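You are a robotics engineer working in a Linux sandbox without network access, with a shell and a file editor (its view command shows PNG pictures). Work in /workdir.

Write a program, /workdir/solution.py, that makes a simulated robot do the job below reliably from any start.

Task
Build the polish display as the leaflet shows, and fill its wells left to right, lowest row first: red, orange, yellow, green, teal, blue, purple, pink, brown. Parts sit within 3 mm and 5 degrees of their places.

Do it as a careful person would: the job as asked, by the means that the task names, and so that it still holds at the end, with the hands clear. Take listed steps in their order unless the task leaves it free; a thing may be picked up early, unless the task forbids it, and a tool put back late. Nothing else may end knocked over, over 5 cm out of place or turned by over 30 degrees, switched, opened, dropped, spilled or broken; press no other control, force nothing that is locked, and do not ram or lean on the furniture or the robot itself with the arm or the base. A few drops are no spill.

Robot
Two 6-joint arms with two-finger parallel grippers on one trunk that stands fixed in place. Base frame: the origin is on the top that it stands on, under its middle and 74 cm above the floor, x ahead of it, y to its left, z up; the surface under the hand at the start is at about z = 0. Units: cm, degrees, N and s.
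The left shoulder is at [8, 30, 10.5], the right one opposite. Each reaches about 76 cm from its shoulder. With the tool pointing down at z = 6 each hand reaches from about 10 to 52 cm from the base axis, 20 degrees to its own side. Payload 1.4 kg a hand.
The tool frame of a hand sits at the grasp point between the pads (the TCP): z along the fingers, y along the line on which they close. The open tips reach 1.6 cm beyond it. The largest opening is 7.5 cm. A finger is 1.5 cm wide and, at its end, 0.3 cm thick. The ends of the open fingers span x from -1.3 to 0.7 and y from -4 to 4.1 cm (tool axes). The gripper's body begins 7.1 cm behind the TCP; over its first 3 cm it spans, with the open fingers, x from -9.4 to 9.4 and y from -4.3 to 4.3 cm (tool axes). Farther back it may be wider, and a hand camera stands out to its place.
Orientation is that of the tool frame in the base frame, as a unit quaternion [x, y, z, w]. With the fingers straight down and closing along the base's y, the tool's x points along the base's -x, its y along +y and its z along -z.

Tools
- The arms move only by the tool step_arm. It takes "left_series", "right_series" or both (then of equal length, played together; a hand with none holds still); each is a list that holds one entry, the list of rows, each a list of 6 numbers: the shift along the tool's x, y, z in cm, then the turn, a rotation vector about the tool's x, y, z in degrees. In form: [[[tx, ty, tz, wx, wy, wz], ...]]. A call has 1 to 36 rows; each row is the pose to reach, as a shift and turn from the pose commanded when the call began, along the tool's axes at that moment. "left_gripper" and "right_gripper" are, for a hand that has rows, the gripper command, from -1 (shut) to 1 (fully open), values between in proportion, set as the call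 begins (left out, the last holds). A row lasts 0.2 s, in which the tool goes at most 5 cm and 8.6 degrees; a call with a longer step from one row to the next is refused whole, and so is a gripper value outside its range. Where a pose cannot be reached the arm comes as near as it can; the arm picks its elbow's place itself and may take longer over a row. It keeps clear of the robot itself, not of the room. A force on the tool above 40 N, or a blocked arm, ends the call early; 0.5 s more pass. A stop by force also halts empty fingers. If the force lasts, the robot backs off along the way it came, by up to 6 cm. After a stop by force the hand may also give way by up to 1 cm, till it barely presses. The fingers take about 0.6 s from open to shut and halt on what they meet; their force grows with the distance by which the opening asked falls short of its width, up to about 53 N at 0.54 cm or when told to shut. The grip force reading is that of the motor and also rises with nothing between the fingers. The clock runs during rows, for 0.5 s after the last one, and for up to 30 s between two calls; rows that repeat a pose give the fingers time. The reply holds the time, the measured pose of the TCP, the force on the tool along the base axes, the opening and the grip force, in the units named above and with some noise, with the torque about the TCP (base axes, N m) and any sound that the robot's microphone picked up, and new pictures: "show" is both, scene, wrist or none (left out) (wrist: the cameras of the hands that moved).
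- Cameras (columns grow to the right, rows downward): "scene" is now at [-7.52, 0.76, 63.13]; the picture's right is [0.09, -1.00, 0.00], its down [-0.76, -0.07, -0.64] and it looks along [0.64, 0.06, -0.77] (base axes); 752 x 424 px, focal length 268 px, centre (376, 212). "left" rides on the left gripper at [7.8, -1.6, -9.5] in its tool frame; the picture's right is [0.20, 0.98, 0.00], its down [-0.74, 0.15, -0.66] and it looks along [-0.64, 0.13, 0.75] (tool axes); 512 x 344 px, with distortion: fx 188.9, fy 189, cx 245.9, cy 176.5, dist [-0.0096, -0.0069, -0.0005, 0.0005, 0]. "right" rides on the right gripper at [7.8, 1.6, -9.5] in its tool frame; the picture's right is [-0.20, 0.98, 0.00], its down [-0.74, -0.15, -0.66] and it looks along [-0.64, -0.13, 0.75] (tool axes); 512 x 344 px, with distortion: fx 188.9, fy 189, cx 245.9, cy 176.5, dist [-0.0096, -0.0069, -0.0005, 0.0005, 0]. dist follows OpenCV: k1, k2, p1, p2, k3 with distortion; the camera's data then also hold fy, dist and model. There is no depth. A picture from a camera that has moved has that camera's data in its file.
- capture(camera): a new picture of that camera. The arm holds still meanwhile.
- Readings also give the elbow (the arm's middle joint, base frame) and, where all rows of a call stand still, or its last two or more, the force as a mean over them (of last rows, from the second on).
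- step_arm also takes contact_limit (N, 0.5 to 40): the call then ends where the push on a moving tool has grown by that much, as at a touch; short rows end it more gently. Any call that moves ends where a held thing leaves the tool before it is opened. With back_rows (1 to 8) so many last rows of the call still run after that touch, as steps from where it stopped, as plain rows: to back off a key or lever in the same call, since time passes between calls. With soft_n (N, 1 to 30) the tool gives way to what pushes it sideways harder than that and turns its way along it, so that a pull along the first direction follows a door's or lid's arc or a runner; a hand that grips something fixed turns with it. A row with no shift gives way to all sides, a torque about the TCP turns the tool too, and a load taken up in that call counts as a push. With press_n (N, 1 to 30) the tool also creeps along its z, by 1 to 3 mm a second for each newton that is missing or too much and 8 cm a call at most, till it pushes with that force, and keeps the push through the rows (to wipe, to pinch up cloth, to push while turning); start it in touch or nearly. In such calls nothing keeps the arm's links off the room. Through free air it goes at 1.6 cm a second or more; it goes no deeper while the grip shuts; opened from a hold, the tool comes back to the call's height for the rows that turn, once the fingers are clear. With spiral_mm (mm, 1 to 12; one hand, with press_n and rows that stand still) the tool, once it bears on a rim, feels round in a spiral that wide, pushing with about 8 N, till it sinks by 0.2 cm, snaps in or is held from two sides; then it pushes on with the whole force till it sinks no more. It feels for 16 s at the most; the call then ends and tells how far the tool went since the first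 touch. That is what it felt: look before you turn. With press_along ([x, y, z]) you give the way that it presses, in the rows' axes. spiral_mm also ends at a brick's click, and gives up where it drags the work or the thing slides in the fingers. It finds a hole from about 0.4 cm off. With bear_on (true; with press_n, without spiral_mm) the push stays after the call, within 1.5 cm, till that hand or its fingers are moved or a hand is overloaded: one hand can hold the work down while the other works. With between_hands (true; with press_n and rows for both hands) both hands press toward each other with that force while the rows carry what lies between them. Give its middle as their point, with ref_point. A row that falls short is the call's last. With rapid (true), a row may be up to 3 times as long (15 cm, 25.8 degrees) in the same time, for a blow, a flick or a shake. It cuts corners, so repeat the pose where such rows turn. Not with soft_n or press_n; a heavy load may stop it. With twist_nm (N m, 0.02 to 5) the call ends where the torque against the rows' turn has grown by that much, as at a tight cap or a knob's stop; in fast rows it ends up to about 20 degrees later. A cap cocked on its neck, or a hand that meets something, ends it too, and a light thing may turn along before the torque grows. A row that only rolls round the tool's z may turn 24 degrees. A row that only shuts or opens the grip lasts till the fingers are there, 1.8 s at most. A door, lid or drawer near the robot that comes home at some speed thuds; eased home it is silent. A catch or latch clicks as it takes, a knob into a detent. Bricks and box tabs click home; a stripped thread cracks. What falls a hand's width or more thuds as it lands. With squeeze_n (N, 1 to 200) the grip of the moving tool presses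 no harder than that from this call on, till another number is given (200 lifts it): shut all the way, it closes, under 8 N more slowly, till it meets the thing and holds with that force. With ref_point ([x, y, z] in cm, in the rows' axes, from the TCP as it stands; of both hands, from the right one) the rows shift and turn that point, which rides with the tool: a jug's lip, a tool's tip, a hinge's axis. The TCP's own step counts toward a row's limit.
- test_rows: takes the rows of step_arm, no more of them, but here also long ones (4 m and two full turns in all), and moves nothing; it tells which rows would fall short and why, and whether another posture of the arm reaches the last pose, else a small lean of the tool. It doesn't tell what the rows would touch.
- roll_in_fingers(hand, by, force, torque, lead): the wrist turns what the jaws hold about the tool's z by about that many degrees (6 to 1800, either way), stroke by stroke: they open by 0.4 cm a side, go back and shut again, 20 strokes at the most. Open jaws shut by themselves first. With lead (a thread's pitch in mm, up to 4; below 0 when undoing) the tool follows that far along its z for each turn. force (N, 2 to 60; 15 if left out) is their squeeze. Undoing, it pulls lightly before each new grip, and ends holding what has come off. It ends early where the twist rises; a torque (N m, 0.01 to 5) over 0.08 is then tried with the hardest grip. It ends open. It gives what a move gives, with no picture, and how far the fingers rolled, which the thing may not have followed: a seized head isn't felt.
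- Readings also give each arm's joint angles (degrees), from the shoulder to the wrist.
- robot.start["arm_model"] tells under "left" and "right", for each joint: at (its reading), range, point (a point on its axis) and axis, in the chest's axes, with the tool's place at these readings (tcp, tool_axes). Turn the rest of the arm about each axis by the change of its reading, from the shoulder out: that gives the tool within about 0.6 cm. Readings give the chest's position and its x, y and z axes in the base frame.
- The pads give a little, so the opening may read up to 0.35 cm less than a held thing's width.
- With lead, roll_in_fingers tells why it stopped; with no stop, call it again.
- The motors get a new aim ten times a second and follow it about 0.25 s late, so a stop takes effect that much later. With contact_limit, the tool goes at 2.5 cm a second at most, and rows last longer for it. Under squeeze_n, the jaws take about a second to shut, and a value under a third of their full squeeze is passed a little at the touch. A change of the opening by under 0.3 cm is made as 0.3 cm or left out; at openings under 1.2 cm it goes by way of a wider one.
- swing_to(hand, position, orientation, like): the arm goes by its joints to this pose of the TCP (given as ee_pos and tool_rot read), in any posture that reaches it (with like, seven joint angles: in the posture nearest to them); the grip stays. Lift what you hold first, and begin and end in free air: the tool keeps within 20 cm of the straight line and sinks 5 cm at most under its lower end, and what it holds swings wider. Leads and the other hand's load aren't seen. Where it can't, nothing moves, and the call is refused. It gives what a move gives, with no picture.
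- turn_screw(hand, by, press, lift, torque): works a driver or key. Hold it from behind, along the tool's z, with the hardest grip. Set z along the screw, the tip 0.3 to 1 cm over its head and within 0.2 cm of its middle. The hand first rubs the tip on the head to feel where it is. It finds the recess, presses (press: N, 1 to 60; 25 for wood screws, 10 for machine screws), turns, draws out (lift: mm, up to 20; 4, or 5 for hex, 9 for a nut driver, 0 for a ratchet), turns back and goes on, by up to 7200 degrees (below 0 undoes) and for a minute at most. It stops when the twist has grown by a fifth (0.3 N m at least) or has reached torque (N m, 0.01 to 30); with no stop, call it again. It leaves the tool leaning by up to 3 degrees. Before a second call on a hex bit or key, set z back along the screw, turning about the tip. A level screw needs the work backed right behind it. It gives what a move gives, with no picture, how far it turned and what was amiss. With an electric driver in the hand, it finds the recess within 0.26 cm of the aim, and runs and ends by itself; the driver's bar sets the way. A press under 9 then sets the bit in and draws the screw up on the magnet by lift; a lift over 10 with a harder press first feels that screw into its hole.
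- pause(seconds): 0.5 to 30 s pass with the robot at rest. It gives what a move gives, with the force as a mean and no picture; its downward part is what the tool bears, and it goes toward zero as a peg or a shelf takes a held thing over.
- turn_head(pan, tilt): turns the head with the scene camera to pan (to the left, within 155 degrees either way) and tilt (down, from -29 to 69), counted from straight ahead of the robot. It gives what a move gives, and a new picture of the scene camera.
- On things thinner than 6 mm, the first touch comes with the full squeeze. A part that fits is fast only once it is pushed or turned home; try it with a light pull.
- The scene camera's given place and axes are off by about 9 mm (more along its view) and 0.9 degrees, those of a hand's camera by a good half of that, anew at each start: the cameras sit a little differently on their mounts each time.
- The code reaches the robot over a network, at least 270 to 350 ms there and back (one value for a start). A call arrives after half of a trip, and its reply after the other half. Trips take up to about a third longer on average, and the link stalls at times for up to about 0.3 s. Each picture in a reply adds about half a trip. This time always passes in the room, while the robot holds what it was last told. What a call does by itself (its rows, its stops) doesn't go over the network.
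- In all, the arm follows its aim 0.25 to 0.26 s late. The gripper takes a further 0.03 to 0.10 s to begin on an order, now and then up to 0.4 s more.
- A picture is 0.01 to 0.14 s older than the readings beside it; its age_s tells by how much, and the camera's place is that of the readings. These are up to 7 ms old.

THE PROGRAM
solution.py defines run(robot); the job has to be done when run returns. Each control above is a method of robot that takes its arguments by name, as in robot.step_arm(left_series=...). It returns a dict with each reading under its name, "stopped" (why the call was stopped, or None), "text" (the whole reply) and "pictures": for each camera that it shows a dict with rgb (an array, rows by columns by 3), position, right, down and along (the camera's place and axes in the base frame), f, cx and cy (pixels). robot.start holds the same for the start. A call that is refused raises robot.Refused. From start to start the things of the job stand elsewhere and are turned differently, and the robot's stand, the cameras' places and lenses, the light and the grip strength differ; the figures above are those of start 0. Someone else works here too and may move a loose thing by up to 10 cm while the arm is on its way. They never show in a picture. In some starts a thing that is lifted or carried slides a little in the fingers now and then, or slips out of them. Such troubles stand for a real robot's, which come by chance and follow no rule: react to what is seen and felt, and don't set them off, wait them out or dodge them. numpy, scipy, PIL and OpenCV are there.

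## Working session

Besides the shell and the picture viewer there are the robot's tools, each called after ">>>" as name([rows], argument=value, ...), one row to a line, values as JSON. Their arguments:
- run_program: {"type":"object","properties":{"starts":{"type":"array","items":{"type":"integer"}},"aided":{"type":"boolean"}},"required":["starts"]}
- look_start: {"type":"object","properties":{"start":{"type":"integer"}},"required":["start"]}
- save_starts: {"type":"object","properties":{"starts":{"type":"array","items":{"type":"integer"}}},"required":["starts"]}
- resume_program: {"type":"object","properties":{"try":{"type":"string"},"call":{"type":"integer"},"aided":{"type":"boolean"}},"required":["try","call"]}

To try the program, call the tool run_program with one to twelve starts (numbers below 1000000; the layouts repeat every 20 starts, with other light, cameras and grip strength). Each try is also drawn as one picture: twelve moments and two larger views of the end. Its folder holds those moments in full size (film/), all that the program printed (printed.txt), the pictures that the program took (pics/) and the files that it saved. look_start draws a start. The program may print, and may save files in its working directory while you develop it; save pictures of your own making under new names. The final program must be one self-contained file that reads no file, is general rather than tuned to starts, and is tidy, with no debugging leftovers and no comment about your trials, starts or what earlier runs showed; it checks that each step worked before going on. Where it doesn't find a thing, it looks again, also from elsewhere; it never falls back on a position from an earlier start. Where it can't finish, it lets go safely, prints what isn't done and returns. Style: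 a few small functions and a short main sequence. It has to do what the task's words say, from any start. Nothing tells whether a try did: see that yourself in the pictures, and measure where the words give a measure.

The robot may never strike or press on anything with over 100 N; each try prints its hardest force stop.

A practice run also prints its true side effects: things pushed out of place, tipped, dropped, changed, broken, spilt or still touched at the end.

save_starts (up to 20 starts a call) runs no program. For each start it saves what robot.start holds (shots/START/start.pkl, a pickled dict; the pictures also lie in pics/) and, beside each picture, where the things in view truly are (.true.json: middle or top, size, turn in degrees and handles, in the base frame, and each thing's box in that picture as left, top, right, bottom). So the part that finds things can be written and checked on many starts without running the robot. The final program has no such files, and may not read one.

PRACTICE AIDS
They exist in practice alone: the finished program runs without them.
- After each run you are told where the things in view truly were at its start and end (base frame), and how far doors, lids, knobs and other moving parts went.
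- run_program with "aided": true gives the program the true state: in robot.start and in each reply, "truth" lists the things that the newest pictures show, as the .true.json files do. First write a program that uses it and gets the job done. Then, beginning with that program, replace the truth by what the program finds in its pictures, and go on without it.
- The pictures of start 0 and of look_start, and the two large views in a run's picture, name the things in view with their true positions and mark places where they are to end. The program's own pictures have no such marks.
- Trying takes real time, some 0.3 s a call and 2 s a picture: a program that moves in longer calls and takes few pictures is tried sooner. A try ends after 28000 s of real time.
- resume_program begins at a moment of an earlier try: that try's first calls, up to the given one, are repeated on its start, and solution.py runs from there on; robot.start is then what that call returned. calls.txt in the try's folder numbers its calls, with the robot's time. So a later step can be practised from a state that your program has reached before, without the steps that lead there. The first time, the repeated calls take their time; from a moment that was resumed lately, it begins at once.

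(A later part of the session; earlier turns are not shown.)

```bash
cd /workdir && wc -l dev/src/*.py && cat dev/src/10_poses.py dev/src/20_shapes.py dev/src/25_kinds.py
```

```text
  124 dev/src/10_poses.py
  150 dev/src/20_shapes.py
   93 dev/src/25_kinds.py
  204 dev/src/30_vision.py
  202 dev/src/40_world.py
  222 dev/src/50_robot.py
  152 dev/src/60_plan.py
  127 dev/src/65_grips.py
  183 dev/src/70_skills.py
  171 dev/src/80_search.py
   62 dev/src/90_main.py
 1690 total
"""Builds the polish display and fills its wells.

Every part is followed in the pictures by its edges, in one Kalman filter that also learns where the
arms and cameras truly are. Grips, views and paths are planned against that model of the table.
Lengths are in cm. A part's frame lies at the middle of its underside, with x to the back, y to the
left and z up as it sits in the finished display.
"""
import itertools

import cv2
import numpy as np
from scipy.optimize import linear_sum_assignment
from scipy.spatial import ConvexHull
from scipy.spatial.transform import Rotation

inv, norm = np.linalg.inv, np.linalg.norm
X, Y, Z = np.eye(3)
DEG = np.pi / 180
RANDOM = np.random.default_rng(0)


# ---------------------------------------------------------------- poses

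def pose(rotation, position):
    T = np.eye(4)
    T[:3, :3], T[:3, 3] = rotation, position
    return T


def shift(x=0., y=0., z=0.):
    """The pose of a shift; arrays give an array of poses."""
    T = np.zeros(np.broadcast(x, y, z).shape + (4, 4)) + np.eye(4)
    T[..., 0, 3], T[..., 1, 3], T[..., 2, 3] = x, y, z
    return T


def turn(axis, degrees):
    """The turn about a unit axis; an array of angles gives an array of poses."""
    a = np.asarray(degrees, float)[..., None, None] * DEG
    K = np.zeros((4, 4))
    K[:3, :3] = np.cross(np.eye(3), axis)
    return np.eye(4) + np.sin(a) * K + (1 - np.cos(a)) * (K @ K)


def about(point, T):
    """The motion T, with its turn taken about the point."""
    return shift(*point) @ T @ shift(*-np.asarray(point, float))


def to_pose(step):
    """The pose of a step: a shift and a rotation vector in radians."""
    return pose(cv2.Rodrigues(np.array(step[3:], float))[0], step[:3])


def to_step(T):
    return np.r_[T[:3, 3], Rotation.from_matrix(T[:3, :3]).as_rotvec()]


def adjoint(T):
    R = T[:3, :3]
    return np.block([[R, np.cross(T[:3, 3], R.T).T], [np.zeros((3, 3)), R]])


def apply(T, points):
    return np.asarray(points, float) @ np.swapaxes(T[..., :3, :3], -1, -2) + (T[..., None, :3, 3] if T.ndim > 2 else T[:3, 3])


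def unit(v):
    return v / (norm(v, axis=-1, keepdims=True) + 1e-12)


def gap(A, B):
    """How far apart two poses are, in cm and in degrees."""
    step = to_step(inv(A) @ B)
    return norm(step[:3]), norm(step[3:]) / DEG


def between(A, B, cm=1., degrees=3.):
    """Poses on the straight way from A to B, without A, in steps no longer than given."""
    step = to_step(inv(A) @ B)
    n = int(max(norm(step[:3]) / cm, norm(step[3:]) / DEG / degrees)) + 1
    return [A @ to_pose(step * i / n) for i in range(1, n + 1)]


def spread(cm, degrees):
    """Six standard deviations of a pose, each given once or for x, y and z."""
    return np.r_[np.ones(3) * cm, np.ones(3) * degrees * DEG]


# ---------------------------------------------------------------- the arms' build

DOWN = turn(Y, 180)
UPPER_ARM, FOREARM, WRIST = 26.4, 25.23, 7.39
LINKS = (shift(6, 0, 10.5), shift(x=2), shift(z=UPPER_ARM), shift(x=FOREARM), shift(z=-WRIST), shift())
AXES = (Z, Y, Y, Y, X, Z)
TOOL = DOWN @ shift(4.4, 0, 16.64)
JOINT_LOW = np.array([-130, -80, -78, -164.2, -88, -118])
JOINT_HIGH = np.array([130, 118, 71.2, 11.7, 88, 118])
SHOULDER_Y = 30.


def chain(joints, side):
    """The frames of the six links and of the tool; side is 1 for the left arm and -1 for the right."""
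    frames = [shift(y=side * SHOULDER_Y)]
    for i, (link, axis) in enumerate(zip(LINKS, AXES)):
        frames.append(frames[-1] @ link @ turn(axis, joints[..., i]))
    return frames[1:] + [frames[-1] @ TOOL]


def solve_joints(tool, side):
    """The joint angles of a tool pose or an array of them; the arm is straight where it is out of reach."""
    wrist = tool @ inv(TOOL)
    x, y, z = np.moveaxis(wrist[..., :3, 3] - (6, side * SHOULDER_Y, 10.5), -1, 0)
    heading = np.arctan2(y, x)
    M = turn(Z, -heading / DEG) @ wrist
    lean = np.arctan2(M[..., 0, 2], M[..., 2, 2])
    x, z = np.hypot(x, y) - 2 + WRIST * np.sin(lean), z + WRIST * np.cos(lean)
    bend = np.arccos(np.clip((x * x + z * z - UPPER_ARM ** 2 - FOREARM ** 2) / (2 * UPPER_ARM * FOREARM), -1, 1))
    shoulder = np.arctan2(x, z) - np.arctan2(FOREARM * np.sin(bend), UPPER_ARM + FOREARM * np.cos(bend))
    elbow = bend - np.pi / 2
    return np.stack([heading, shoulder, elbow, lean - shoulder - elbow, -np.arcsin(np.clip(M[..., 1, 2], -1, 1)),
                     np.arctan2(M[..., 1, 0], M[..., 1, 1])], -1) / DEG


# ---------------------------------------------------------------- shapes

def box(x, y, z):
    """A box from its three ranges; a single number is a size about zero."""
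    return np.array([(-r / 2, r / 2) if np.isscalar(r) else r for r in (x, y, z)], float)


def corners(b):
    return np.array(list(itertools.product(*b)))


def planes(points):
    """The six faces of a box or wedge with these corners, as rows (normal, offset)."""
    return np.unique(ConvexHull(points).equations.round(4), axis=0)


def spaced(low, high, step):
    return np.linspace(low, high, max(2, int(np.ceil((high - low) / step)) + 1))


def skin(boxes, step=.8):
    """Points all over the faces of boxes."""
    grids = [np.stack(np.meshgrid(*(spaced(*r, step) for r in b), indexing='ij'), -1).reshape(-1, 3) for b in boxes]
    return np.vstack([g[((g == b[:, 0]) | (g == b[:, 1])).any(1)] for g, b in zip(grids, boxes)])


def edge(a, b, face1, face2, radius=0., tone=0, rim=0, gloss=0., step=.3):
    """Points along an edge, as rows: place, direction, the normals of its two faces, its rounding, the index of
    the tone that it bounds, whether it is a rim (seen on face 1, which is lighter than what lies toward face 2) or
    shows only as an outline, and the sine of the angle under which its faces only mirror their surroundings."""
    a, b = np.array(a, float), np.array(b, float)
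    n = max(2, round(norm(b - a) / step))
    places = a + (b - a) * ((np.arange(n)[:, None] + 1) / (n + 1))
    return np.c_[places, np.tile(np.r_[unit(b - a), face1, face2, radius, tone, rim, gloss], (n, 1))]


def outline(boxes, radius=0., gloss=0., step=.3):
    """The outer edges of boxes that touch each other."""
    rows = []
    for b in boxes:
        for k, s, t in itertools.product(range(3), (0, 1), (0, 1)):
            i, j = (k + 1) % 3, (k + 2) % 3
            ends = np.zeros((2, 3))
            ends[:, k] = b[k] + (radius, -radius)
            ends[:, i], ends[:, j] = b[i, s] - (2 * s - 1) * radius, b[j, t] - (2 * t - 1) * radius
            e = edge(*ends, np.eye(3)[i] * (2 * s - 1), np.eye(3)[j] * (2 * t - 1), radius, gloss=gloss, step=step)
            touching = sum(((e[:, :3] > o[:, 0] - .1) & (e[:, :3] < o[:, 1] + .1)).all(1) for o in boxes)
            rows.append(e[touching == 1])
    return np.vstack(rows)


def rim(x, y, length, width, z, hole, inset=0., step=.3):
    """The edges of a rectangle on a light top: the top's own border, or that of a darker hole in it."""
    rows = []
    for out, reach, along, half in ((X, length / 2, Y, width / 2), (Y, width / 2, X, length / 2)):
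        for s in (-1, 1):
            middle, run = (x, y, z) + s * reach * out, (half - inset) * along
            rows.append(edge(middle - run, middle + run, Z, -s * out if hole else s * out, rim=1, step=step))
    return np.vstack(rows)


def cylinder(radius, low, high, tone):
    """The outline of an upright cylinder and of its top."""
    rows = [edge((0, 0, low), (0, 0, high), a, b, radius, tone) for a, b in ((X, Y), (Y, -X), (-X, -Y), (-Y, X))]
    for out in turn(Z, np.arange(0, 360, 20))[:, :3, 0]:
        rows.append([np.r_[radius * out + high * Z, np.cross(Z, out), Z, out, 0, tone, 0, 0]])
    return np.vstack(rows)


class Shape:
    def __init__(self, boxes, edges):
        self.boxes, self.edges = np.array(boxes), np.vstack(edges)
        self.planes = np.array([planes(corners(b)) for b in boxes])
        self.balls = np.pad(skin(boxes), ((0, 0), (0, 1)))
        self.bounds = np.c_[self.boxes[..., 0].min(0), self.boxes[..., 1].max(0)]
        self.middle = self.bounds.mean(1)


SLOT_Y, SLOT_FLOOR, FOOT_TOP, TRAY_TOP = 8.8, .5, 1.8, .8
WELL_FLOOR, SHELF_TOP, BOTTLE_SHOULDER = .6, 1.6, 3.4
WELL_Y = (5.2, 0., -5.2)
# The steps of a panel from front to back: their ends and height, and the middle, length and top of the tab on each.
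STEPS = ((-9.2, -7.4, 2.1, -8.4, .8, 3.4), (-7.4, -2.4, 3.5, -4.9, 2., 4.8), (-2.4, 2.6, 7., .1, 2., 8.3),
         (2.6, 7.6, 10.5, 5.1, 2., 11.8), (7.6, 9.2, 18.8, 8.4, .8, 20.1))
PANEL_BOXES = [b for front, back, height, x, length, top in STEPS for b in (
    box((front, back), .8, (0, height)), box((x - length / 2, x + length / 2), .8, (height, top)))]
BOTTLE_BODY, BOTTLE_CAP = box(2.6, 2.6, (0, BOTTLE_SHOULDER)), box(1.4, 1.4, (BOTTLE_SHOULDER, 6.4))
POLE, RACK = box((-9, 2.5), 7, (0, 70)), box(21, 5.6, (-1, 1.8))
WALLS = box((35, 99), 300, 200), box(300, (57, 99), 200)  # behind and to the left of the foot's middle

FOOT = Shape([box(20, 22, (0, FOOT_TOP))],
             [rim(0, 0, 20, 22, FOOT_TOP, False, .6, .8), edge((-9.24, -4.5, FOOT_TOP), (-9.24, 4.5, FOOT_TOP), Z, -X, rim=1, step=.6)]
             + [rim(0, y, 18.44, .84, FOOT_TOP, True, step=.4) for y in (-SLOT_Y, SLOT_Y)])
LEAFLET = Shape([box(30, 43, (-.4, 0))], [rim(0, 0, 30, 43, 0, False, .6, 1.)])
PANEL = Shape(PANEL_BOXES, [outline(PANEL_BOXES, gloss=.25)])
SHELF = Shape([box(4.2, 20.6, (0, SHELF_TOP))],
              [rim(0, 0, 4.2, 20.6, SHELF_TOP, False, .3, .5)] + [rim(0, y, 2.68, 2.68, SHELF_TOP, True, step=.4) for y in WELL_Y]
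              + [rim(0, y, 2.06, .86, SHELF_TOP, True) for y in (-SLOT_Y, SLOT_Y)])
RAIL = Shape([box(1.6, 20.6, (0, 1.8))], [outline([box(1.6, 20.6, (0, 1.8))], .08)])
HEADER = Shape([box(1.6, 20.6, (0, 3.6))], [outline([box(1.6, 20.6, (0, 3.6))], .08, .3)])
BOTTLE = Shape([BOTTLE_BODY, BOTTLE_CAP], [outline([BOTTLE_BODY], .33, .36, .2), cylinder(.7, BOTTLE_SHOULDER + .3, 6.4, 1)])

# The finger on the tool's +y side, with its inner face at y = 0: its sections from tip to root, each as z, the
# far and the near x, and the inner and the outer y; and the line that its camera sees around it.
FINGER_SECTIONS = np.array([(1.55, -.6, .6, 0, .27), (-1.2, -3.3, .6, 0, .75), (-5, -8, .7, .3, 2.4), (-7.1, -9.4, .7, .3, 2.4)])
FINGER_LINE = np.array([(-3.27, .1, -1.5), (-.6, 0, 1.55), (.6, 0, 1.52), (.6, .27, 1.52), (.6, .75, -1.17), (.6, 2, -4.2)])
FULL_OPENING = 7.5


def finger_edges(opening):
    """The outline of both fingers, in the form that seen_edges() gives."""
    inward = ((1, 1, -1), (0, 1, -1), -Z, -Y, -Y)
    rows = np.vstack([edge(a, b, way, (0, 0, 0), step=.2)[:, :10] for a, b, way in zip(FINGER_LINE, FINGER_LINE[1:], inward)])
    rows[:, 1] += opening / 2
    return np.vstack([rows, rows * np.r_[np.tile((1, -1, 1), 3), 1]])


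class Body:
    """A moving part of the robot: solids that hide and block, and balls (middle, radius) that may bump."""

    def __init__(self, solids, balls):
        self.planes, self.balls = np.array([planes(points) for points in solids]), np.array(balls, float)


def finger(side):
    def section(z, far, near, inner, outer, step):
        return [(x, side * y, z, 0) for x in spaced(far, near, step) for y in spaced(inner, outer, step)]
    pairs = list(zip(FINGER_SECTIONS, FINGER_SECTIONS[1:]))
    return Body([np.array(section(*a, 99) + section(*b, 99))[:, :3] for a, b in pairs],
                [ball for a, b in pairs for cut in np.linspace(a, b, 4) for ball in section(*cut, .8 if a[0] > 0 else 1.3)])


def rods(*specs):
    """A body of rods, each given by its two ends and its radius."""
    return Body([corners(np.c_[np.minimum(a, b) - r, np.maximum(a, b) + r]) for a, b, r in specs],
                [(*p, r) for a, b, r in specs for p in np.linspace(a, b, int(1.5 * norm(np.subtract(b, a)) / r) + 1)])


FINGERS = {1: finger(1), -1: finger(-1)}
PALM_BOX = box((-9.4, .7), 9.4, (-10, -6.1))
PALM = Body([corners(PALM_BOX)], np.pad(skin([PALM_BOX], 1.3), ((0, 0), (0, 1)), constant_values=.4))
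CAMERA_MOUNT = {s: pose(Rotation.from_matrix([(.2025 * s, -.7391, -.6424), (.9793, .1525 * s, .1333 * s), (0, -.656, .7547)]).as_matrix(),
                        (7.78, -1.615 * s, -9.5)) for s in (1, -1)}
CAMERA_BODY = {s: rods(((8.7, -1.8 * s, -10.5), (8.7, -1.8 * s, -10.5), 2.1), ((0, -s, -11.7), (7, -s, -11.7), 1.2)) for s in (1, -1)}
CAMERA_SOLIDS = (7, 8)  # their places among all solids of an arm
# The links, by the index of their frame in chain().
LINK_BODIES = {0: rods(((0, 0, -7), (0, 0, 0), 5.5)), 1: rods(((0, 0, 2), (0, 0, UPPER_ARM), 4.5)), 2: rods(((0, 0, .7), (FOREARM, 0, .7), 4.2)),
               3: rods(((4, 0, -WRIST), (7, 0, -WRIST), 3.6)), 5: rods(((0, 0, 1), (0, 0, -5), 3.2))}


# ---------------------------------------------------------------- how each kind of part is held and put in

# The tool's pose in the part, the width between the pads, whether the pads lie on flat faces, and the cost of
# the grip for carrying the part and for putting it in.
GRIP = np.dtype([('pose', float, (4, 4)), ('width', float), ('flat', bool), ('carrying', float), ('inserting', float)])
PAD = np.array([(x, 0, z) for z in np.arange(-1.1, 1.5, .25) for x in np.arange(z - 2.05, .6, .25)])


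def hand_bodies(tool, opening, side):
    """The parts of a hand with their poses."""
    return [(FINGERS[s], tool @ shift(y=s * opening / 2)) for s in (1, -1)] + [(PALM, tool), (CAMERA_BODY[side], tool)]


def pinches(boxes, axis, width, spots, depths, flat=True):
    """Grips from all round a closing axis, with the finger tips some depth beyond a spot (x, y, z, cost of inserting)."""
    across = pose(Rotation.align_vectors([axis], [Y])[0].as_matrix(), 0)
    rows = []
    for spot, depth, roll, angle in itertools.product(spots, depths, (0, 180), range(0, 360, 15)):
        T = shift(*spot[:3]) @ across @ turn(Y, angle) @ turn(Z, roll) @ shift(z=depth - 1.55)
        pad = apply(T, PAD)
        area = .0625 * np.any([((pad > b[:, 0]) & (pad < b[:, 1])).all(1) for b in boxes], axis=0).sum()
        if area > 1.3:
            weakness = 3 / area + (0 if flat else .5)
            rows.append((T, width, flat, weakness + .05 * norm(spot[:2]), weakness + spot[3] + 3 * (1 + T[2, 2])))
    return np.array(rows, GRIP)


def keyed(lead, keys):
    """A way through keys: the rows that it takes, a shift, and turns about x, y and z at the leading point."""
    keys = np.array(keys, float)
    values = np.vstack([keys[:1, 1:]] + [np.linspace(a[1:], b[1:], int(b[0]) + 1)[1:] for a, b in zip(keys, keys[1:])])
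    x, y, z, about_x, about_y, about_z = values.T
    return shift(x, y, z) @ about(lead, turn(Z, about_z) @ turn(X, about_x) @ turn(Y, about_y))


def panel_ways():
    """A rear corner dips into the slot and is pushed to its side and its end; then the panel is righted."""
    return [keyed((9.2, -.4 * s, 0), [
        (0, -.5, .35 * s, 2.7, 7 * s, 4, 0), (4, -.5, .35 * s, .9, 7 * s, 4, 0), (8, -.5, -s, .7, 7 * s, 4, 0), (5, -.5, 0, .2, 0, 4, 0),
        (4, .6, 0, .2, 0, 4, 0), (6, .5, 0, -.2, 0, -.5, 0), (3, 0, 0, -.4, 0, 0, 0)]) for s in (1, -1)]


def plate_ways(tab, inset, tilt, end):
    """Tilted, the plate lands on the tabs' front edges and is swept sideways till they catch; it is pushed back
    against them, with a waggle that brings both ends home, and levelled."""
    return [keyed((-tab / 2, 0, 0), [
        (0, -inset, 0, 2.8, 0, -tilt, 0), (4, -inset, 0, 1.05, 0, -tilt, 0), (3, -inset, .6, 1, 0, -tilt, 0), (5, -inset, -.6, .9, 0, -tilt, 0),
        (4, -inset, .4, .8, 0, -tilt, 0), (2, -inset, 0, .8, 0, -tilt, 0), (4, .5, 0, .7, 0, -tilt, .7), (3, .5, 0, .6, 0, -tilt, -.7),
        (5, .4, 0, .4, 0, -2, 0), (3, 0, 0, end, 0, -1.5, 0)])]


def bottle_ways():
    """Tilted, a corner dips into the well and is pushed into the well's corner; then the bottle is righted."""
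    return [keyed((1.3 * a, 1.3 * b, 0), [
        (0, -.35 * a, -.35 * b, 2.3, -7 * b, 7 * a, 0), (4, -.35 * a, -.35 * b, .6, -7 * b, 7 * a, 0), (5, .4 * a, .6 * b, .4, -7 * b, 7 * a, 0),
        (6, .4 * a, .6 * b, .2, 0, 0, 0), (3, 0, 0, 0, 0, 0, 0), (2, 0, 0, -.2, 0, 0, 0)]) for a in (1, -1) for b in (1, -1)]


class Kind:
    """A kind of part: the turns that leave it the same, the ways it can lie and how far it may slant from them, its
    grips, its ways into a seat, and the room that the hand needs there."""

    def __init__(self, shape, turns, rests, slant, grips=(), ways=(), room=.1):
        self.shape, self.slant, self.room, self.loose = shape, slant, room, bool(grips)
        self.ways = np.array([way @ turn(Z, 360 * k / turns) for way in ways for k in range(turns)])
        self.span = 360 / turns
        self.rests = [shift(z=-apply(T, shape.balls[:, :3])[:, 2].min()) @ T @ shift(*-shape.middle * (1, 1, 0)) for T in rests]
        self.grips = np.concatenate(grips) if grips else None


def bar_grips(shape, depths, costs):
    """Grips across and over a bar; costs are those of inserting it from places along it."""
    (_, width), _, (_, height) = shape.bounds
    spots = [(0, y, height / 2, cost) for place, cost in costs.items() for y in {place, -place}]
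    return [pinches(shape.boxes, X, 2 * width, spots, depths), pinches(shape.boxes, Z, height, spots, (.25, .55))]


UPRIGHT = np.eye(4)
ROLLED = [UPRIGHT, turn(Y, 90), turn(Y, -90), turn(Y, 180)]
LEAFLETS = Kind(LEAFLET, 1, [turn(Y, -60)], (1, 3))
FEET = Kind(FOOT, 1, [UPRIGHT], (.2, .2))
PANELS = Kind(PANEL, 1, [UPRIGHT, turn(X, 90), turn(X, -90)], (1.5, .5),
              [pinches(PANEL_BOXES, Y, .8, [(3.6, 0, 6.3, 0), (5, 0, 7.5, .5), (-4.5, 0, 1.8, np.inf), (8.4, 0, 14, np.inf)], (1.55,)),
               pinches(PANEL_BOXES, X, 1.6, [(8.4, 0, 12.8, np.inf), (8.4, 0, 14.5, np.inf)], (.25, .55))], panel_ways())
SHELVES = Kind(SHELF, 2, ROLLED, (1.2, 4), bar_grips(SHELF, (.25, .45), {0: 0, 2.6: 1, 6.5: np.inf}), plate_ways(2, .5, 8, -.2))
RAILS = Kind(RAIL, 2, ROLLED, (1.2, 4), bar_grips(RAIL, (.25, .5), {0: 0, 2.6: 1, 6.5: np.inf}), plate_ways(.8, .3, 14, .3), -.45)
HEADERS = Kind(HEADER, 2, ROLLED, (1.2, 4), bar_grips(HEADER, (.25, 1.), {0: 0, 2.6: .5, 5: 1.5, 7.5: 3}), plate_ways(.8, .3, 14, -.1))
BOTTLES = Kind(BOTTLE, 4, [UPRIGHT, turn(Y, 90)], (.7, .7),
               [pinches([BOTTLE_BODY], axis, 2.6, [(0, 0, 2.4, 0), (0, 0, 1.5, .5)], (0, .4, .9)) for axis in (X, Y)]
               + [pinches([BOTTLE_CAP], axis, 1.4, [(0, 0, 4.9, 1.5)], (.8, 1.3), False) for axis in turn(Z, np.arange(0, 180, 22.5))[:, :3, 0]],
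               bottle_ways())
```

```bash
cd /workdir && cat dev/src/30_vision.py
```

```text
# ---------------------------------------------------------------- pictures

# The hues, saturations and values between which a colour fades in and, where four are given, out again.
STRONG, LIT = (.3, .65), (15, 50)
TONES = {'red': ((-14, -4, 6, 24), (.5, .85), (60, 110)), 'orange': ((10, 22, 28, 35), (.5, .85), (75, 130)),
         'yellow': ((44, 48.5, 55, 70), (.45, .8), (70, 130)), 'green': ((50, 100, 130, 150), STRONG, LIT),
         'teal': ((155, 175, 192, 210), STRONG, LIT), 'blue': ((200, 218, 236, 262), STRONG, LIT),
         'purple': ((245, 268, 290, 330), STRONG, LIT), 'pink': ((-45, -30, -16, 22), (.1, .33), (70, 165)),
         'brown': ((5, 16, 27, 37), STRONG, (15, 40, 95, 130)), 'gold': ((37, 43, 48, 54), (.4, .8), (30, 80)),
         'rose': ((-40, -26, -6, 24), (.15, .4), LIT)}


def ramp(value, middle, width):
    return np.clip((value - middle) / width + .5, 0, 1)


def sample(image, pixels):
    """The image's values at an array of pixels; outside it, those at its border."""
    flat = pixels.reshape(-1, 2).astype(np.float32)
    rows = np.resize(flat, (len(flat) // 1024 + 1, 1024, 2))
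    values = cv2.remap(image, rows, None, cv2.INTER_LINEAR, borderMode=cv2.BORDER_REPLICATE).reshape(-1, *image.shape[2:])
    return values[:len(flat)].reshape(pixels.shape[:-1] + image.shape[2:])


class Picture:
    def __init__(self, data, camera, robot):
        self.camera, self.solids = camera, robot @ camera.pose()
        self.focal, self.centre = np.array([data['f'], data.get('fy', data['f'])]), np.array([data['cx'], data['cy']])
        self.distortion = np.array(data.get('dist', np.zeros(5)), float)
        rgb = data['rgb'].astype(np.float32)
        self.size = np.array(rgb.shape[1::-1])
        plain = rgb[(rgb.min(2) > .72 * rgb.max(2)) & (rgb.min(2) > 60)]
        cast = np.median(plain / plain.mean(1, keepdims=True), 0) if len(plain) > 500 else 1
        self.rgb = (rgb / cast * 200 / np.percentile(rgb.mean(2), 97)).astype(np.float32)
        self.glare = .93 * 255 * 200 / np.percentile(rgb.mean(2), 97)
        self.hsv = cv2.cvtColor(self.rgb, cv2.COLOR_RGB2HSV)
        self.cache = {}

    def robot(self):
        """The solids of the arms as they stood for this picture."""
        return self.solids @ inv(self.camera.pose())

    def project(self, points):
        """The pixels of points in the camera's frame."""
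        x, y = np.moveaxis(points[..., :2] / np.maximum(points[..., 2:], .5), -1, 0)
        k1, k2, p1, p2, k3 = self.distortion
        r = np.minimum(x * x + y * y, 3.5)
        scale = 1 + r * (k1 + r * (k2 + r * k3))
        bent = x * scale + 2 * p1 * x * y + p2 * (r + 2 * x * x), y * scale + p1 * (r + 2 * y * y) + 2 * p2 * x * y
        return np.stack(bent, -1) * self.focal + self.centre

    def rays(self, pixels):
        flat = cv2.undistortPoints(((pixels - self.centre) / self.focal).reshape(-1, 1, 2), np.eye(3), self.distortion)
        return np.c_[flat[:, 0], np.ones(len(flat))]

    def contains(self, points, border=3):
        pixels = self.project(points)
        return (pixels > border).all(-1) & (pixels < self.size - 1 - border).all(-1) & (points[..., 2] > 2)

    def tone(self, name):
        """How much each pixel has of a tone, from 0 to about 1."""
        if name not in self.cache:
            hue, saturation, value = np.moveaxis(self.hsv, 2, 0)
            if name == 'white':
                amount = self.rgb.min(2) / 160
            elif name == 'black':
                amount = 1 - self.rgb[..., 1] / 130
            else:
                first = TONES[name][0][0]
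                amount = np.prod([np.interp(channel, knots, (0, 1, 1, 0)[:len(knots)])
                                  for channel, knots in zip(((hue - first) % 360 + first, saturation, value), TONES[name])], axis=0)
                # Glossy faces mirror their surroundings and lose their hue, but most stay more vivid than those.
                vivid = ramp(saturation, .65, .6) * ramp(value, 45, 40) * (name not in ('pink', 'rose'))
                amount = amount + .4 * (1 - amount) * vivid
                if name == 'gold':
                    amount = np.maximum(amount, ramp(self.rgb[..., 1], self.glare, 30))
            self.cache[name] = amount.astype(np.float32)
        return self.cache[name]

    def slopes(self, name, blur):
        """The gradient of a tone, or with no name of the colours, scaled so that a step of 1 gives about 1."""
        if (name, blur) not in self.cache:
            image = cv2.GaussianBlur(self.tone(name) if name else self.rgb / 200, (0, 0), blur)
            self.cache[name, blur] = [cv2.Sobel(image, -1, *d) * np.hypot(blur, .8) * .31 for d in ((1, 0), (0, 1))]
        return self.cache[name, blur]

    def slope(self, name, blur, pixels, normals):
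        du, dv = (sample(image, pixels) for image in self.slopes(name, blur))
        return du * normals[..., 0] + dv * normals[..., 1] if name else du * normals[..., :1] + dv * normals[..., 1:]


def hidden(eye, points, solids):
    """Which points lie in or behind convex solids, given by their planes."""
    at_eye = solids[..., :3] @ eye + solids[..., 3]
    rate = (solids[..., :3] @ (points - eye).T).astype(np.float32)
    with np.errstate(divide='ignore', invalid='ignore'):
        crossing = -at_eye[..., None].astype(np.float32) / rate
    enter = np.where(rate < 0, crossing, 0).max(1)
    leave = np.where(rate >= 0, crossing, 1).min(1)
    return ((np.maximum(enter, 0) < np.minimum(leave, 1))).any(0)


def grown(solids, margin):
    return solids - (0, 0, 0, margin)


def seen_edges(shape, eye):
    """The edge points of a shape that show from the eye: place, direction, way toward more of the tone, tone index."""
    e = shape.edges
    place, along, face1, face2, radius, is_rim = e[:, :3], e[:, 3:6], e[:, 6:9], e[:, 9:12], e[:, 12:13], e[:, 14] > 0
    view = unit(eye - place)
    facing1, facing2 = ((face * view).sum(1) - e[:, 15] for face in (face1, face2))
    out = unit(np.cross(along, view))
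    out *= np.sign((out * (face1 + face2)).sum(1))[:, None]
    out[is_rim] = face2[is_rim]
    place = place + radius * out
    shows = np.where(is_rim, facing1 > .15, facing1 * facing2 < 0) & (np.abs((along * view).sum(1)) < .97)
    shows[shows] = ~hidden(eye, place[shows] + .03 * out[shows], grown(shape.planes, -.05 - .6 * radius.max()))
    return np.c_[place, along, -out, e[:, 13]][shows]


SWELL = .04


class EdgeFit:
    """Fits the pose of a shape before a camera to one picture, from a guess and its covariance."""

    def __init__(self, picture, edges, tones, guess, covariance):
        self.picture, self.tones, self.guess, self.covariance = picture, tones, guess, covariance
        pixels = picture.project(apply(guess, edges[:, :3]))
        self.edges = edges[np.unique(np.c_[pixels // 2.5, edges[:, 6:9].round()], axis=0, return_index=True)[1]]

    def lay(self, step):
        """The edges' pixels, their normals and the pixels' derivatives by a further step."""
        T, project, places = self.guess @ to_pose(step), self.picture.project, self.edges[:, :3]
        points = apply(T, places)
        pixels = project(points)
        by_shift = np.stack([(project(points + .01 * d) - pixels) * 100 for d in T[:3, :3].T], -1)
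        along, inward = (np.einsum('nij,nj->ni', by_shift, self.edges[:, k:k + 3]) for k in (3, 6))
        normals = unit(along[:, ::-1] * (1, -1))
        normals *= np.sign((normals * inward).sum(1))[:, None]
        return pixels, normals, np.concatenate([by_shift, np.cross(places[:, None], by_shift)], -1)

    def tone_slope(self, blur, pixels, normals):
        slope = np.zeros(pixels.shape[:-1], np.float32)
        for index, tone in enumerate(self.tones):
            these = self.edges[:, 9] == index
            if these.any():
                slope[these] = self.picture.slope(tone, blur, pixels[these], normals[these, None])
        return slope

    def offsets(self, pixels, normals, reach):
        """How far along each normal the picture's edge lies, and how clear it is (0 to 1)."""
        d = np.arange(-reach - 1, reach + 1.1, .5)
        line = pixels[:, None] + d[:, None] * normals[:, None]
        slope = self.tone_slope(.7, line, normals)
        strength = slope if self.tones[0] in ('white', 'black') else norm(self.picture.slope(None, .7, line, normals[:, None]), axis=-1)
        before, peak, after = strength[:, :-4], strength[:, 2:-2], strength[:, 4:]
        is_peak = (peak >= strength[:, 1:-3]) & (peak > strength[:, 3:-1])
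        clear = np.minimum(slope[:, 2:-2], peak * 2) * is_peak
        pick = np.arange(len(pixels)), (clear * np.exp(-.5 * (d[2:-2] / reach) ** 2)).argmax(1)
        fine = .5 * (before - after)[pick] / np.minimum((before - 2 * peak + after)[pick], -1e-6)
        return d[2:-2][pick[1]] + np.clip(fine, -.5, .5), ramp(clear[pick], .11, .14)

    def settle(self, step):
        """From a first step: the share of the edges found, and the fit's information matrix and vector."""
        prior = inv(self.covariance + np.eye(6) * 1e-12)
        # Blur and gloss make a thing look a little larger or smaller than it is.
        swell = np.hypot(.25, SWELL * self.picture.focal[0] / norm(apply(self.guess, self.edges[:, :3].mean(0))))
        for reach in (3.5, 2.5, 2, 1.5):
            pixels, normals, derivative = self.lay(step)
            offset, clear = self.offsets(pixels, normals, reach)
            rows = np.einsum('ni,nij->nj', normals, derivative)
            target, common = offset + rows @ step, 0
            for _ in range(3):
                weight = clear / (1 + ((target - rows @ step - common) / (.4 * reach)) ** 2) ** 2 / .6 ** 2
                total, pull = weight.sum() + 8 / swell ** 2, weight @ rows
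                information = rows.T @ (rows * weight[:, None]) - np.outer(pull, pull) / total
                vector = rows.T @ (weight * target) - pull * (weight @ target) / total
                step = np.linalg.solve(information + prior, vector)
                common = weight @ (target - rows @ step) / total
        found = (clear > .2) & (np.abs(target - rows @ step - common) < 1)
        return found.mean() - .3 * step @ prior @ step / len(found), information, vector, step

    def best(self):
        return max((self.settle(step) for step in likely_steps([self], self.covariance)), key=lambda fit: fit[0])


def likely_steps(fits, covariance):
    """The few steps of a frame that best suit all its fits, found by drawing from its covariance and closing in."""
    root = np.linalg.cholesky(covariance + np.eye(6) * 1e-12)
    layouts = [(fit, pixels, normals, derivative @ root) for fit in fits for pixels, normals, derivative in [fit.lay(np.zeros(6))]]
    doubt = max(np.sqrt((moves ** 2).sum((1, 2)).mean()) for *_, moves in layouts)
    if doubt < 1.2:
        return [np.zeros(6)]
    draws = RANDOM.normal(size=(int(min(2500, 150 * doubt)), 6)) * 1.2
    for blur in (3, 2, 1.2)[int(doubt < 5):]:
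        clear = sum(np.tanh(5 * fit.tone_slope(blur, pixels[:, None] + np.swapaxes(moves @ draws.T, 1, 2), normals)).sum(0)
                    for fit, pixels, normals, moves in layouts)
        best = draws[np.argsort(.3 * (draws ** 2).sum(1) - clear)[:25]]
        draws = np.vstack([best, best[RANDOM.integers(25, size=500)] + RANDOM.normal(size=(500, 6)) * min(.5, .8 * blur / doubt)])
    return [root @ draw for draw in best[[0, 2, 8]]]
```

```bash
cd /workdir && cat dev/src/40_world.py
```

```text
# ---------------------------------------------------------------- the estimate of where everything is

NOWHERE = shift(z=-500)


class Filter:
    """One Kalman filter over the errors of all frames."""

    def __init__(self):
        self.covariance, self.blocks = np.zeros((0, 0)), []

    def add(self, owner, deviations):
        n, m = len(self.covariance), len(deviations)
        self.covariance = np.pad(self.covariance, (0, m))
        self.covariance[n:, n:] = np.diag(deviations ** 2)
        self.blocks.append((owner, slice(n, n + m)))
        return slice(n, n + m)

    def truncate(self, count):
        """Forgets all but the first blocks."""
        del self.blocks[count:]
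        size = self.blocks[-1][1].stop
        self.covariance = self.covariance[:size, :size]

    def save(self):
        return self.covariance.copy(), [dict(vars(owner)) for owner, _ in self.blocks]

    def restore(self, saved):
        self.covariance = saved[0].copy()
        for (owner, _), state in zip(self.blocks, saved[1]):
            vars(owner).update(state)

    def fade(self, block, keep, deviations):
        """Keeps a share of what is known about a block and adds new doubt."""
        keep = np.ones(len(deviations)) * keep
        self.covariance[block] *= keep[:, None]
        self.covariance[:, block] *= keep
        self.covariance[block, block] += np.diag(deviations ** 2)

    def relation(self, frame, base):
        """The pose of a frame in a base, its derivative by the errors, and its covariance."""
        T = frame.pose()
        derivative = adjoint(inv(T)) @ (frame.twists() - base.twists())
        return inv(base.pose()) @ T, derivative, derivative @ self.covariance @ derivative.T

    def correct(self, derivative, information, vector):
        cross = self.covariance @ derivative.T
        gain = cross @ inv(np.eye(6) + information @ derivative @ cross)
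        self.covariance -= gain @ information @ cross.T
        self.covariance = (self.covariance + self.covariance.T) / 2
        for owner, block in self.blocks:
            owner.nudge((gain @ vector)[block])

    def tie(self, frame, base, wanted, covariance):
        """Takes it as measured that a frame has the wanted pose in a base."""
        T, derivative, _ = self.relation(frame, base)
        information = inv(covariance)
        self.correct(derivative, information, information @ to_step(inv(T) @ wanted))


class Known:
    """A frame whose pose in the robot's base frame is not in doubt."""

    def __init__(self, filter):
        self.filter, self.place = filter, np.eye(4)

    def pose(self):
        return self.place

    def twists(self):
        return np.zeros((6, len(self.filter.covariance)))


class Frame:
    """An uncertain pose that rides on a parent."""

    def __init__(self, parent, local, deviations):
        self.filter, self.parent, self.local = parent.filter, parent, local
        self.block = self.filter.add(self, deviations)

    def pose(self):
        return self.parent.pose() @ self.local

    def twists(self):
        twists = self.parent.twists()
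        twists[:, self.block] += adjoint(self.pose())
        return twists

    def nudge(self, step):
        self.local = self.local @ to_pose(step)

    def doubt(self, deviations, axes=None):
        """The covariance of deviations along the axes of another pose."""
        lever = np.eye(6) if axes is None else adjoint(inv(self.pose()) @ axes)
        return lever @ np.diag(deviations ** 2) @ lever.T

    def loosen(self, deviations, axes=None):
        self.filter.covariance[self.block, self.block] += self.doubt(deviations, axes)

    def reset(self, parent, local, deviations):
        self.parent, self.local = parent, local
        self.filter.fade(self.block, 0, deviations)

    def attach(self, parent):
        """Lets the frame ride on another parent from where it is."""
        self.local, derivative, _ = self.filter.relation(self, parent)
        self.parent, covariance = parent, self.filter.covariance
        covariance[self.block] = derivative @ covariance
        covariance[:, self.block] = covariance @ derivative.T


class Thing(Frame):
    """A part. It lies on the ground, rides on the arm that holds it, or sits on its seat on the foot.
    One that is lost stays an obstacle at the place where it was last seen."""

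    def __init__(self, ground, name, kind, tones):
        super().__init__(ground, NOWHERE, spread(0, 0))
        self.name, self.kind, self.shape, self.tones = name, kind, kind.shape, tones
        self.found, self.seat, self.misses, self.handled, self.hint = False, None, 0, False, None

    def solids(self):
        return self.shape.planes @ inv(self.pose())

    def middle(self):
        return apply(self.pose(), self.shape.middle)

    def lowest(self):
        return apply(self.pose(), self.shape.balls[:, :3])[:, 2].min()


class Hand:
    """The true pose of a tool: its reading, with each joint off by an offset, a sag under weight and some play."""
    OFFSET = np.array([.7, .7, .9, 2., 2.2, 2.5])
    SAG = np.array([0, .03, .15, .2, .55, 1.])
    PLAY = np.array([.09, .05, .07, .1, .12, .18])
    MASSES = ((1, (0, 0, 13), 1.2), (2, (13, 0, 0), 1.), (3, (2, 0, -4), .4), (4, (0, 0, 0), .4), (6, (-3, 0, -9), .8))

    def __init__(self, ground, side):
        self.filter, self.side = ground.filter, side
        self.stand = Frame(ground, shift(6, side * SHOULDER_Y), spread(.15, .2))
        self.errors = np.r_[np.zeros(6), self.SAG, np.zeros(6)]
        self.block = self.filter.add(self, np.r_[self.OFFSET, self.SAG * .6, self.PLAY])
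        self.joints = None

    def take(self, reading):
        """Takes a new reading of the tool's pose; the play is drawn anew in the joints that have moved."""
        joints = solve_joints(reading, self.side)
        if self.joints is not None:
            self.shake(np.exp(-np.abs(joints - self.joints) / 2.5))
        self.reading, self.joints, self.mix = reading, joints, self.mixing(joints)

    def shake(self, keep, size=1):
        """Keeps a share of the play in each joint and draws the rest anew, in a multiple of its usual size."""
        keep = np.r_[np.ones(12), keep]
        self.errors = self.errors * keep
        self.filter.fade(self.block, keep, np.r_[np.zeros(12), self.PLAY * size] * np.sqrt(1 - keep ** 2))

    def mixing(self, joints):
        """The matrix that turns the errors into degrees at each joint."""
        frames, torques = chain(joints, self.side), np.zeros(6)
        for link, point, mass in self.MASSES:
            place = apply(frames[link], point)
            for j in range(min(link + 1, 6)):
                (x, y, _), axis = place - frames[j][:3, 3], frames[j][:3, :3] @ AXES[j]
                torques[j] += .098 * mass * (x * axis[1] - y * axis[0])
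        return np.hstack([np.eye(6), np.diag(torques), np.eye(6)])

    def misplacement(self):
        return self.stand.pose() @ shift(-6, -self.side * SHOULDER_Y)

    def true_joints(self):
        return self.joints + self.mix @ self.errors

    def frames(self, joints=None):
        """The frames of the links and the tool, as they are or at other true joint angles."""
        return self.misplacement() @ np.array(chain(self.true_joints() if joints is None else joints, self.side))

    def pose(self):
        return self.frames()[6]

    def twists(self):
        frames = self.frames()[:6]
        axes = np.einsum('nij,nj->ni', frames[:, :3, :3], AXES)
        twists = self.stand.twists()
        twists[:, self.block] = np.c_[np.cross(frames[:, :3, 3], axes), axes].T @ self.mix * DEG
        return twists

    def nudge(self, step):
        self.errors = self.errors + step

    def solve(self, tools):
        """The true joint angles of true poses of the tool."""
        return solve_joints(inv(self.misplacement()) @ tools, self.side)

    def joint_room(self, joints):
        """Degrees left to the nearest joint limit."""
        joints = joints - self.errors[:6]
        return np.minimum(joints - JOINT_LOW, JOINT_HIGH - joints).min(-1)

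    def readings_at(self, joints):
        """The poses that the motors read at a series of true joint angles."""
        return chain(np.array([q - self.mixing(q) @ self.errors for q in joints]), self.side)[6]
```

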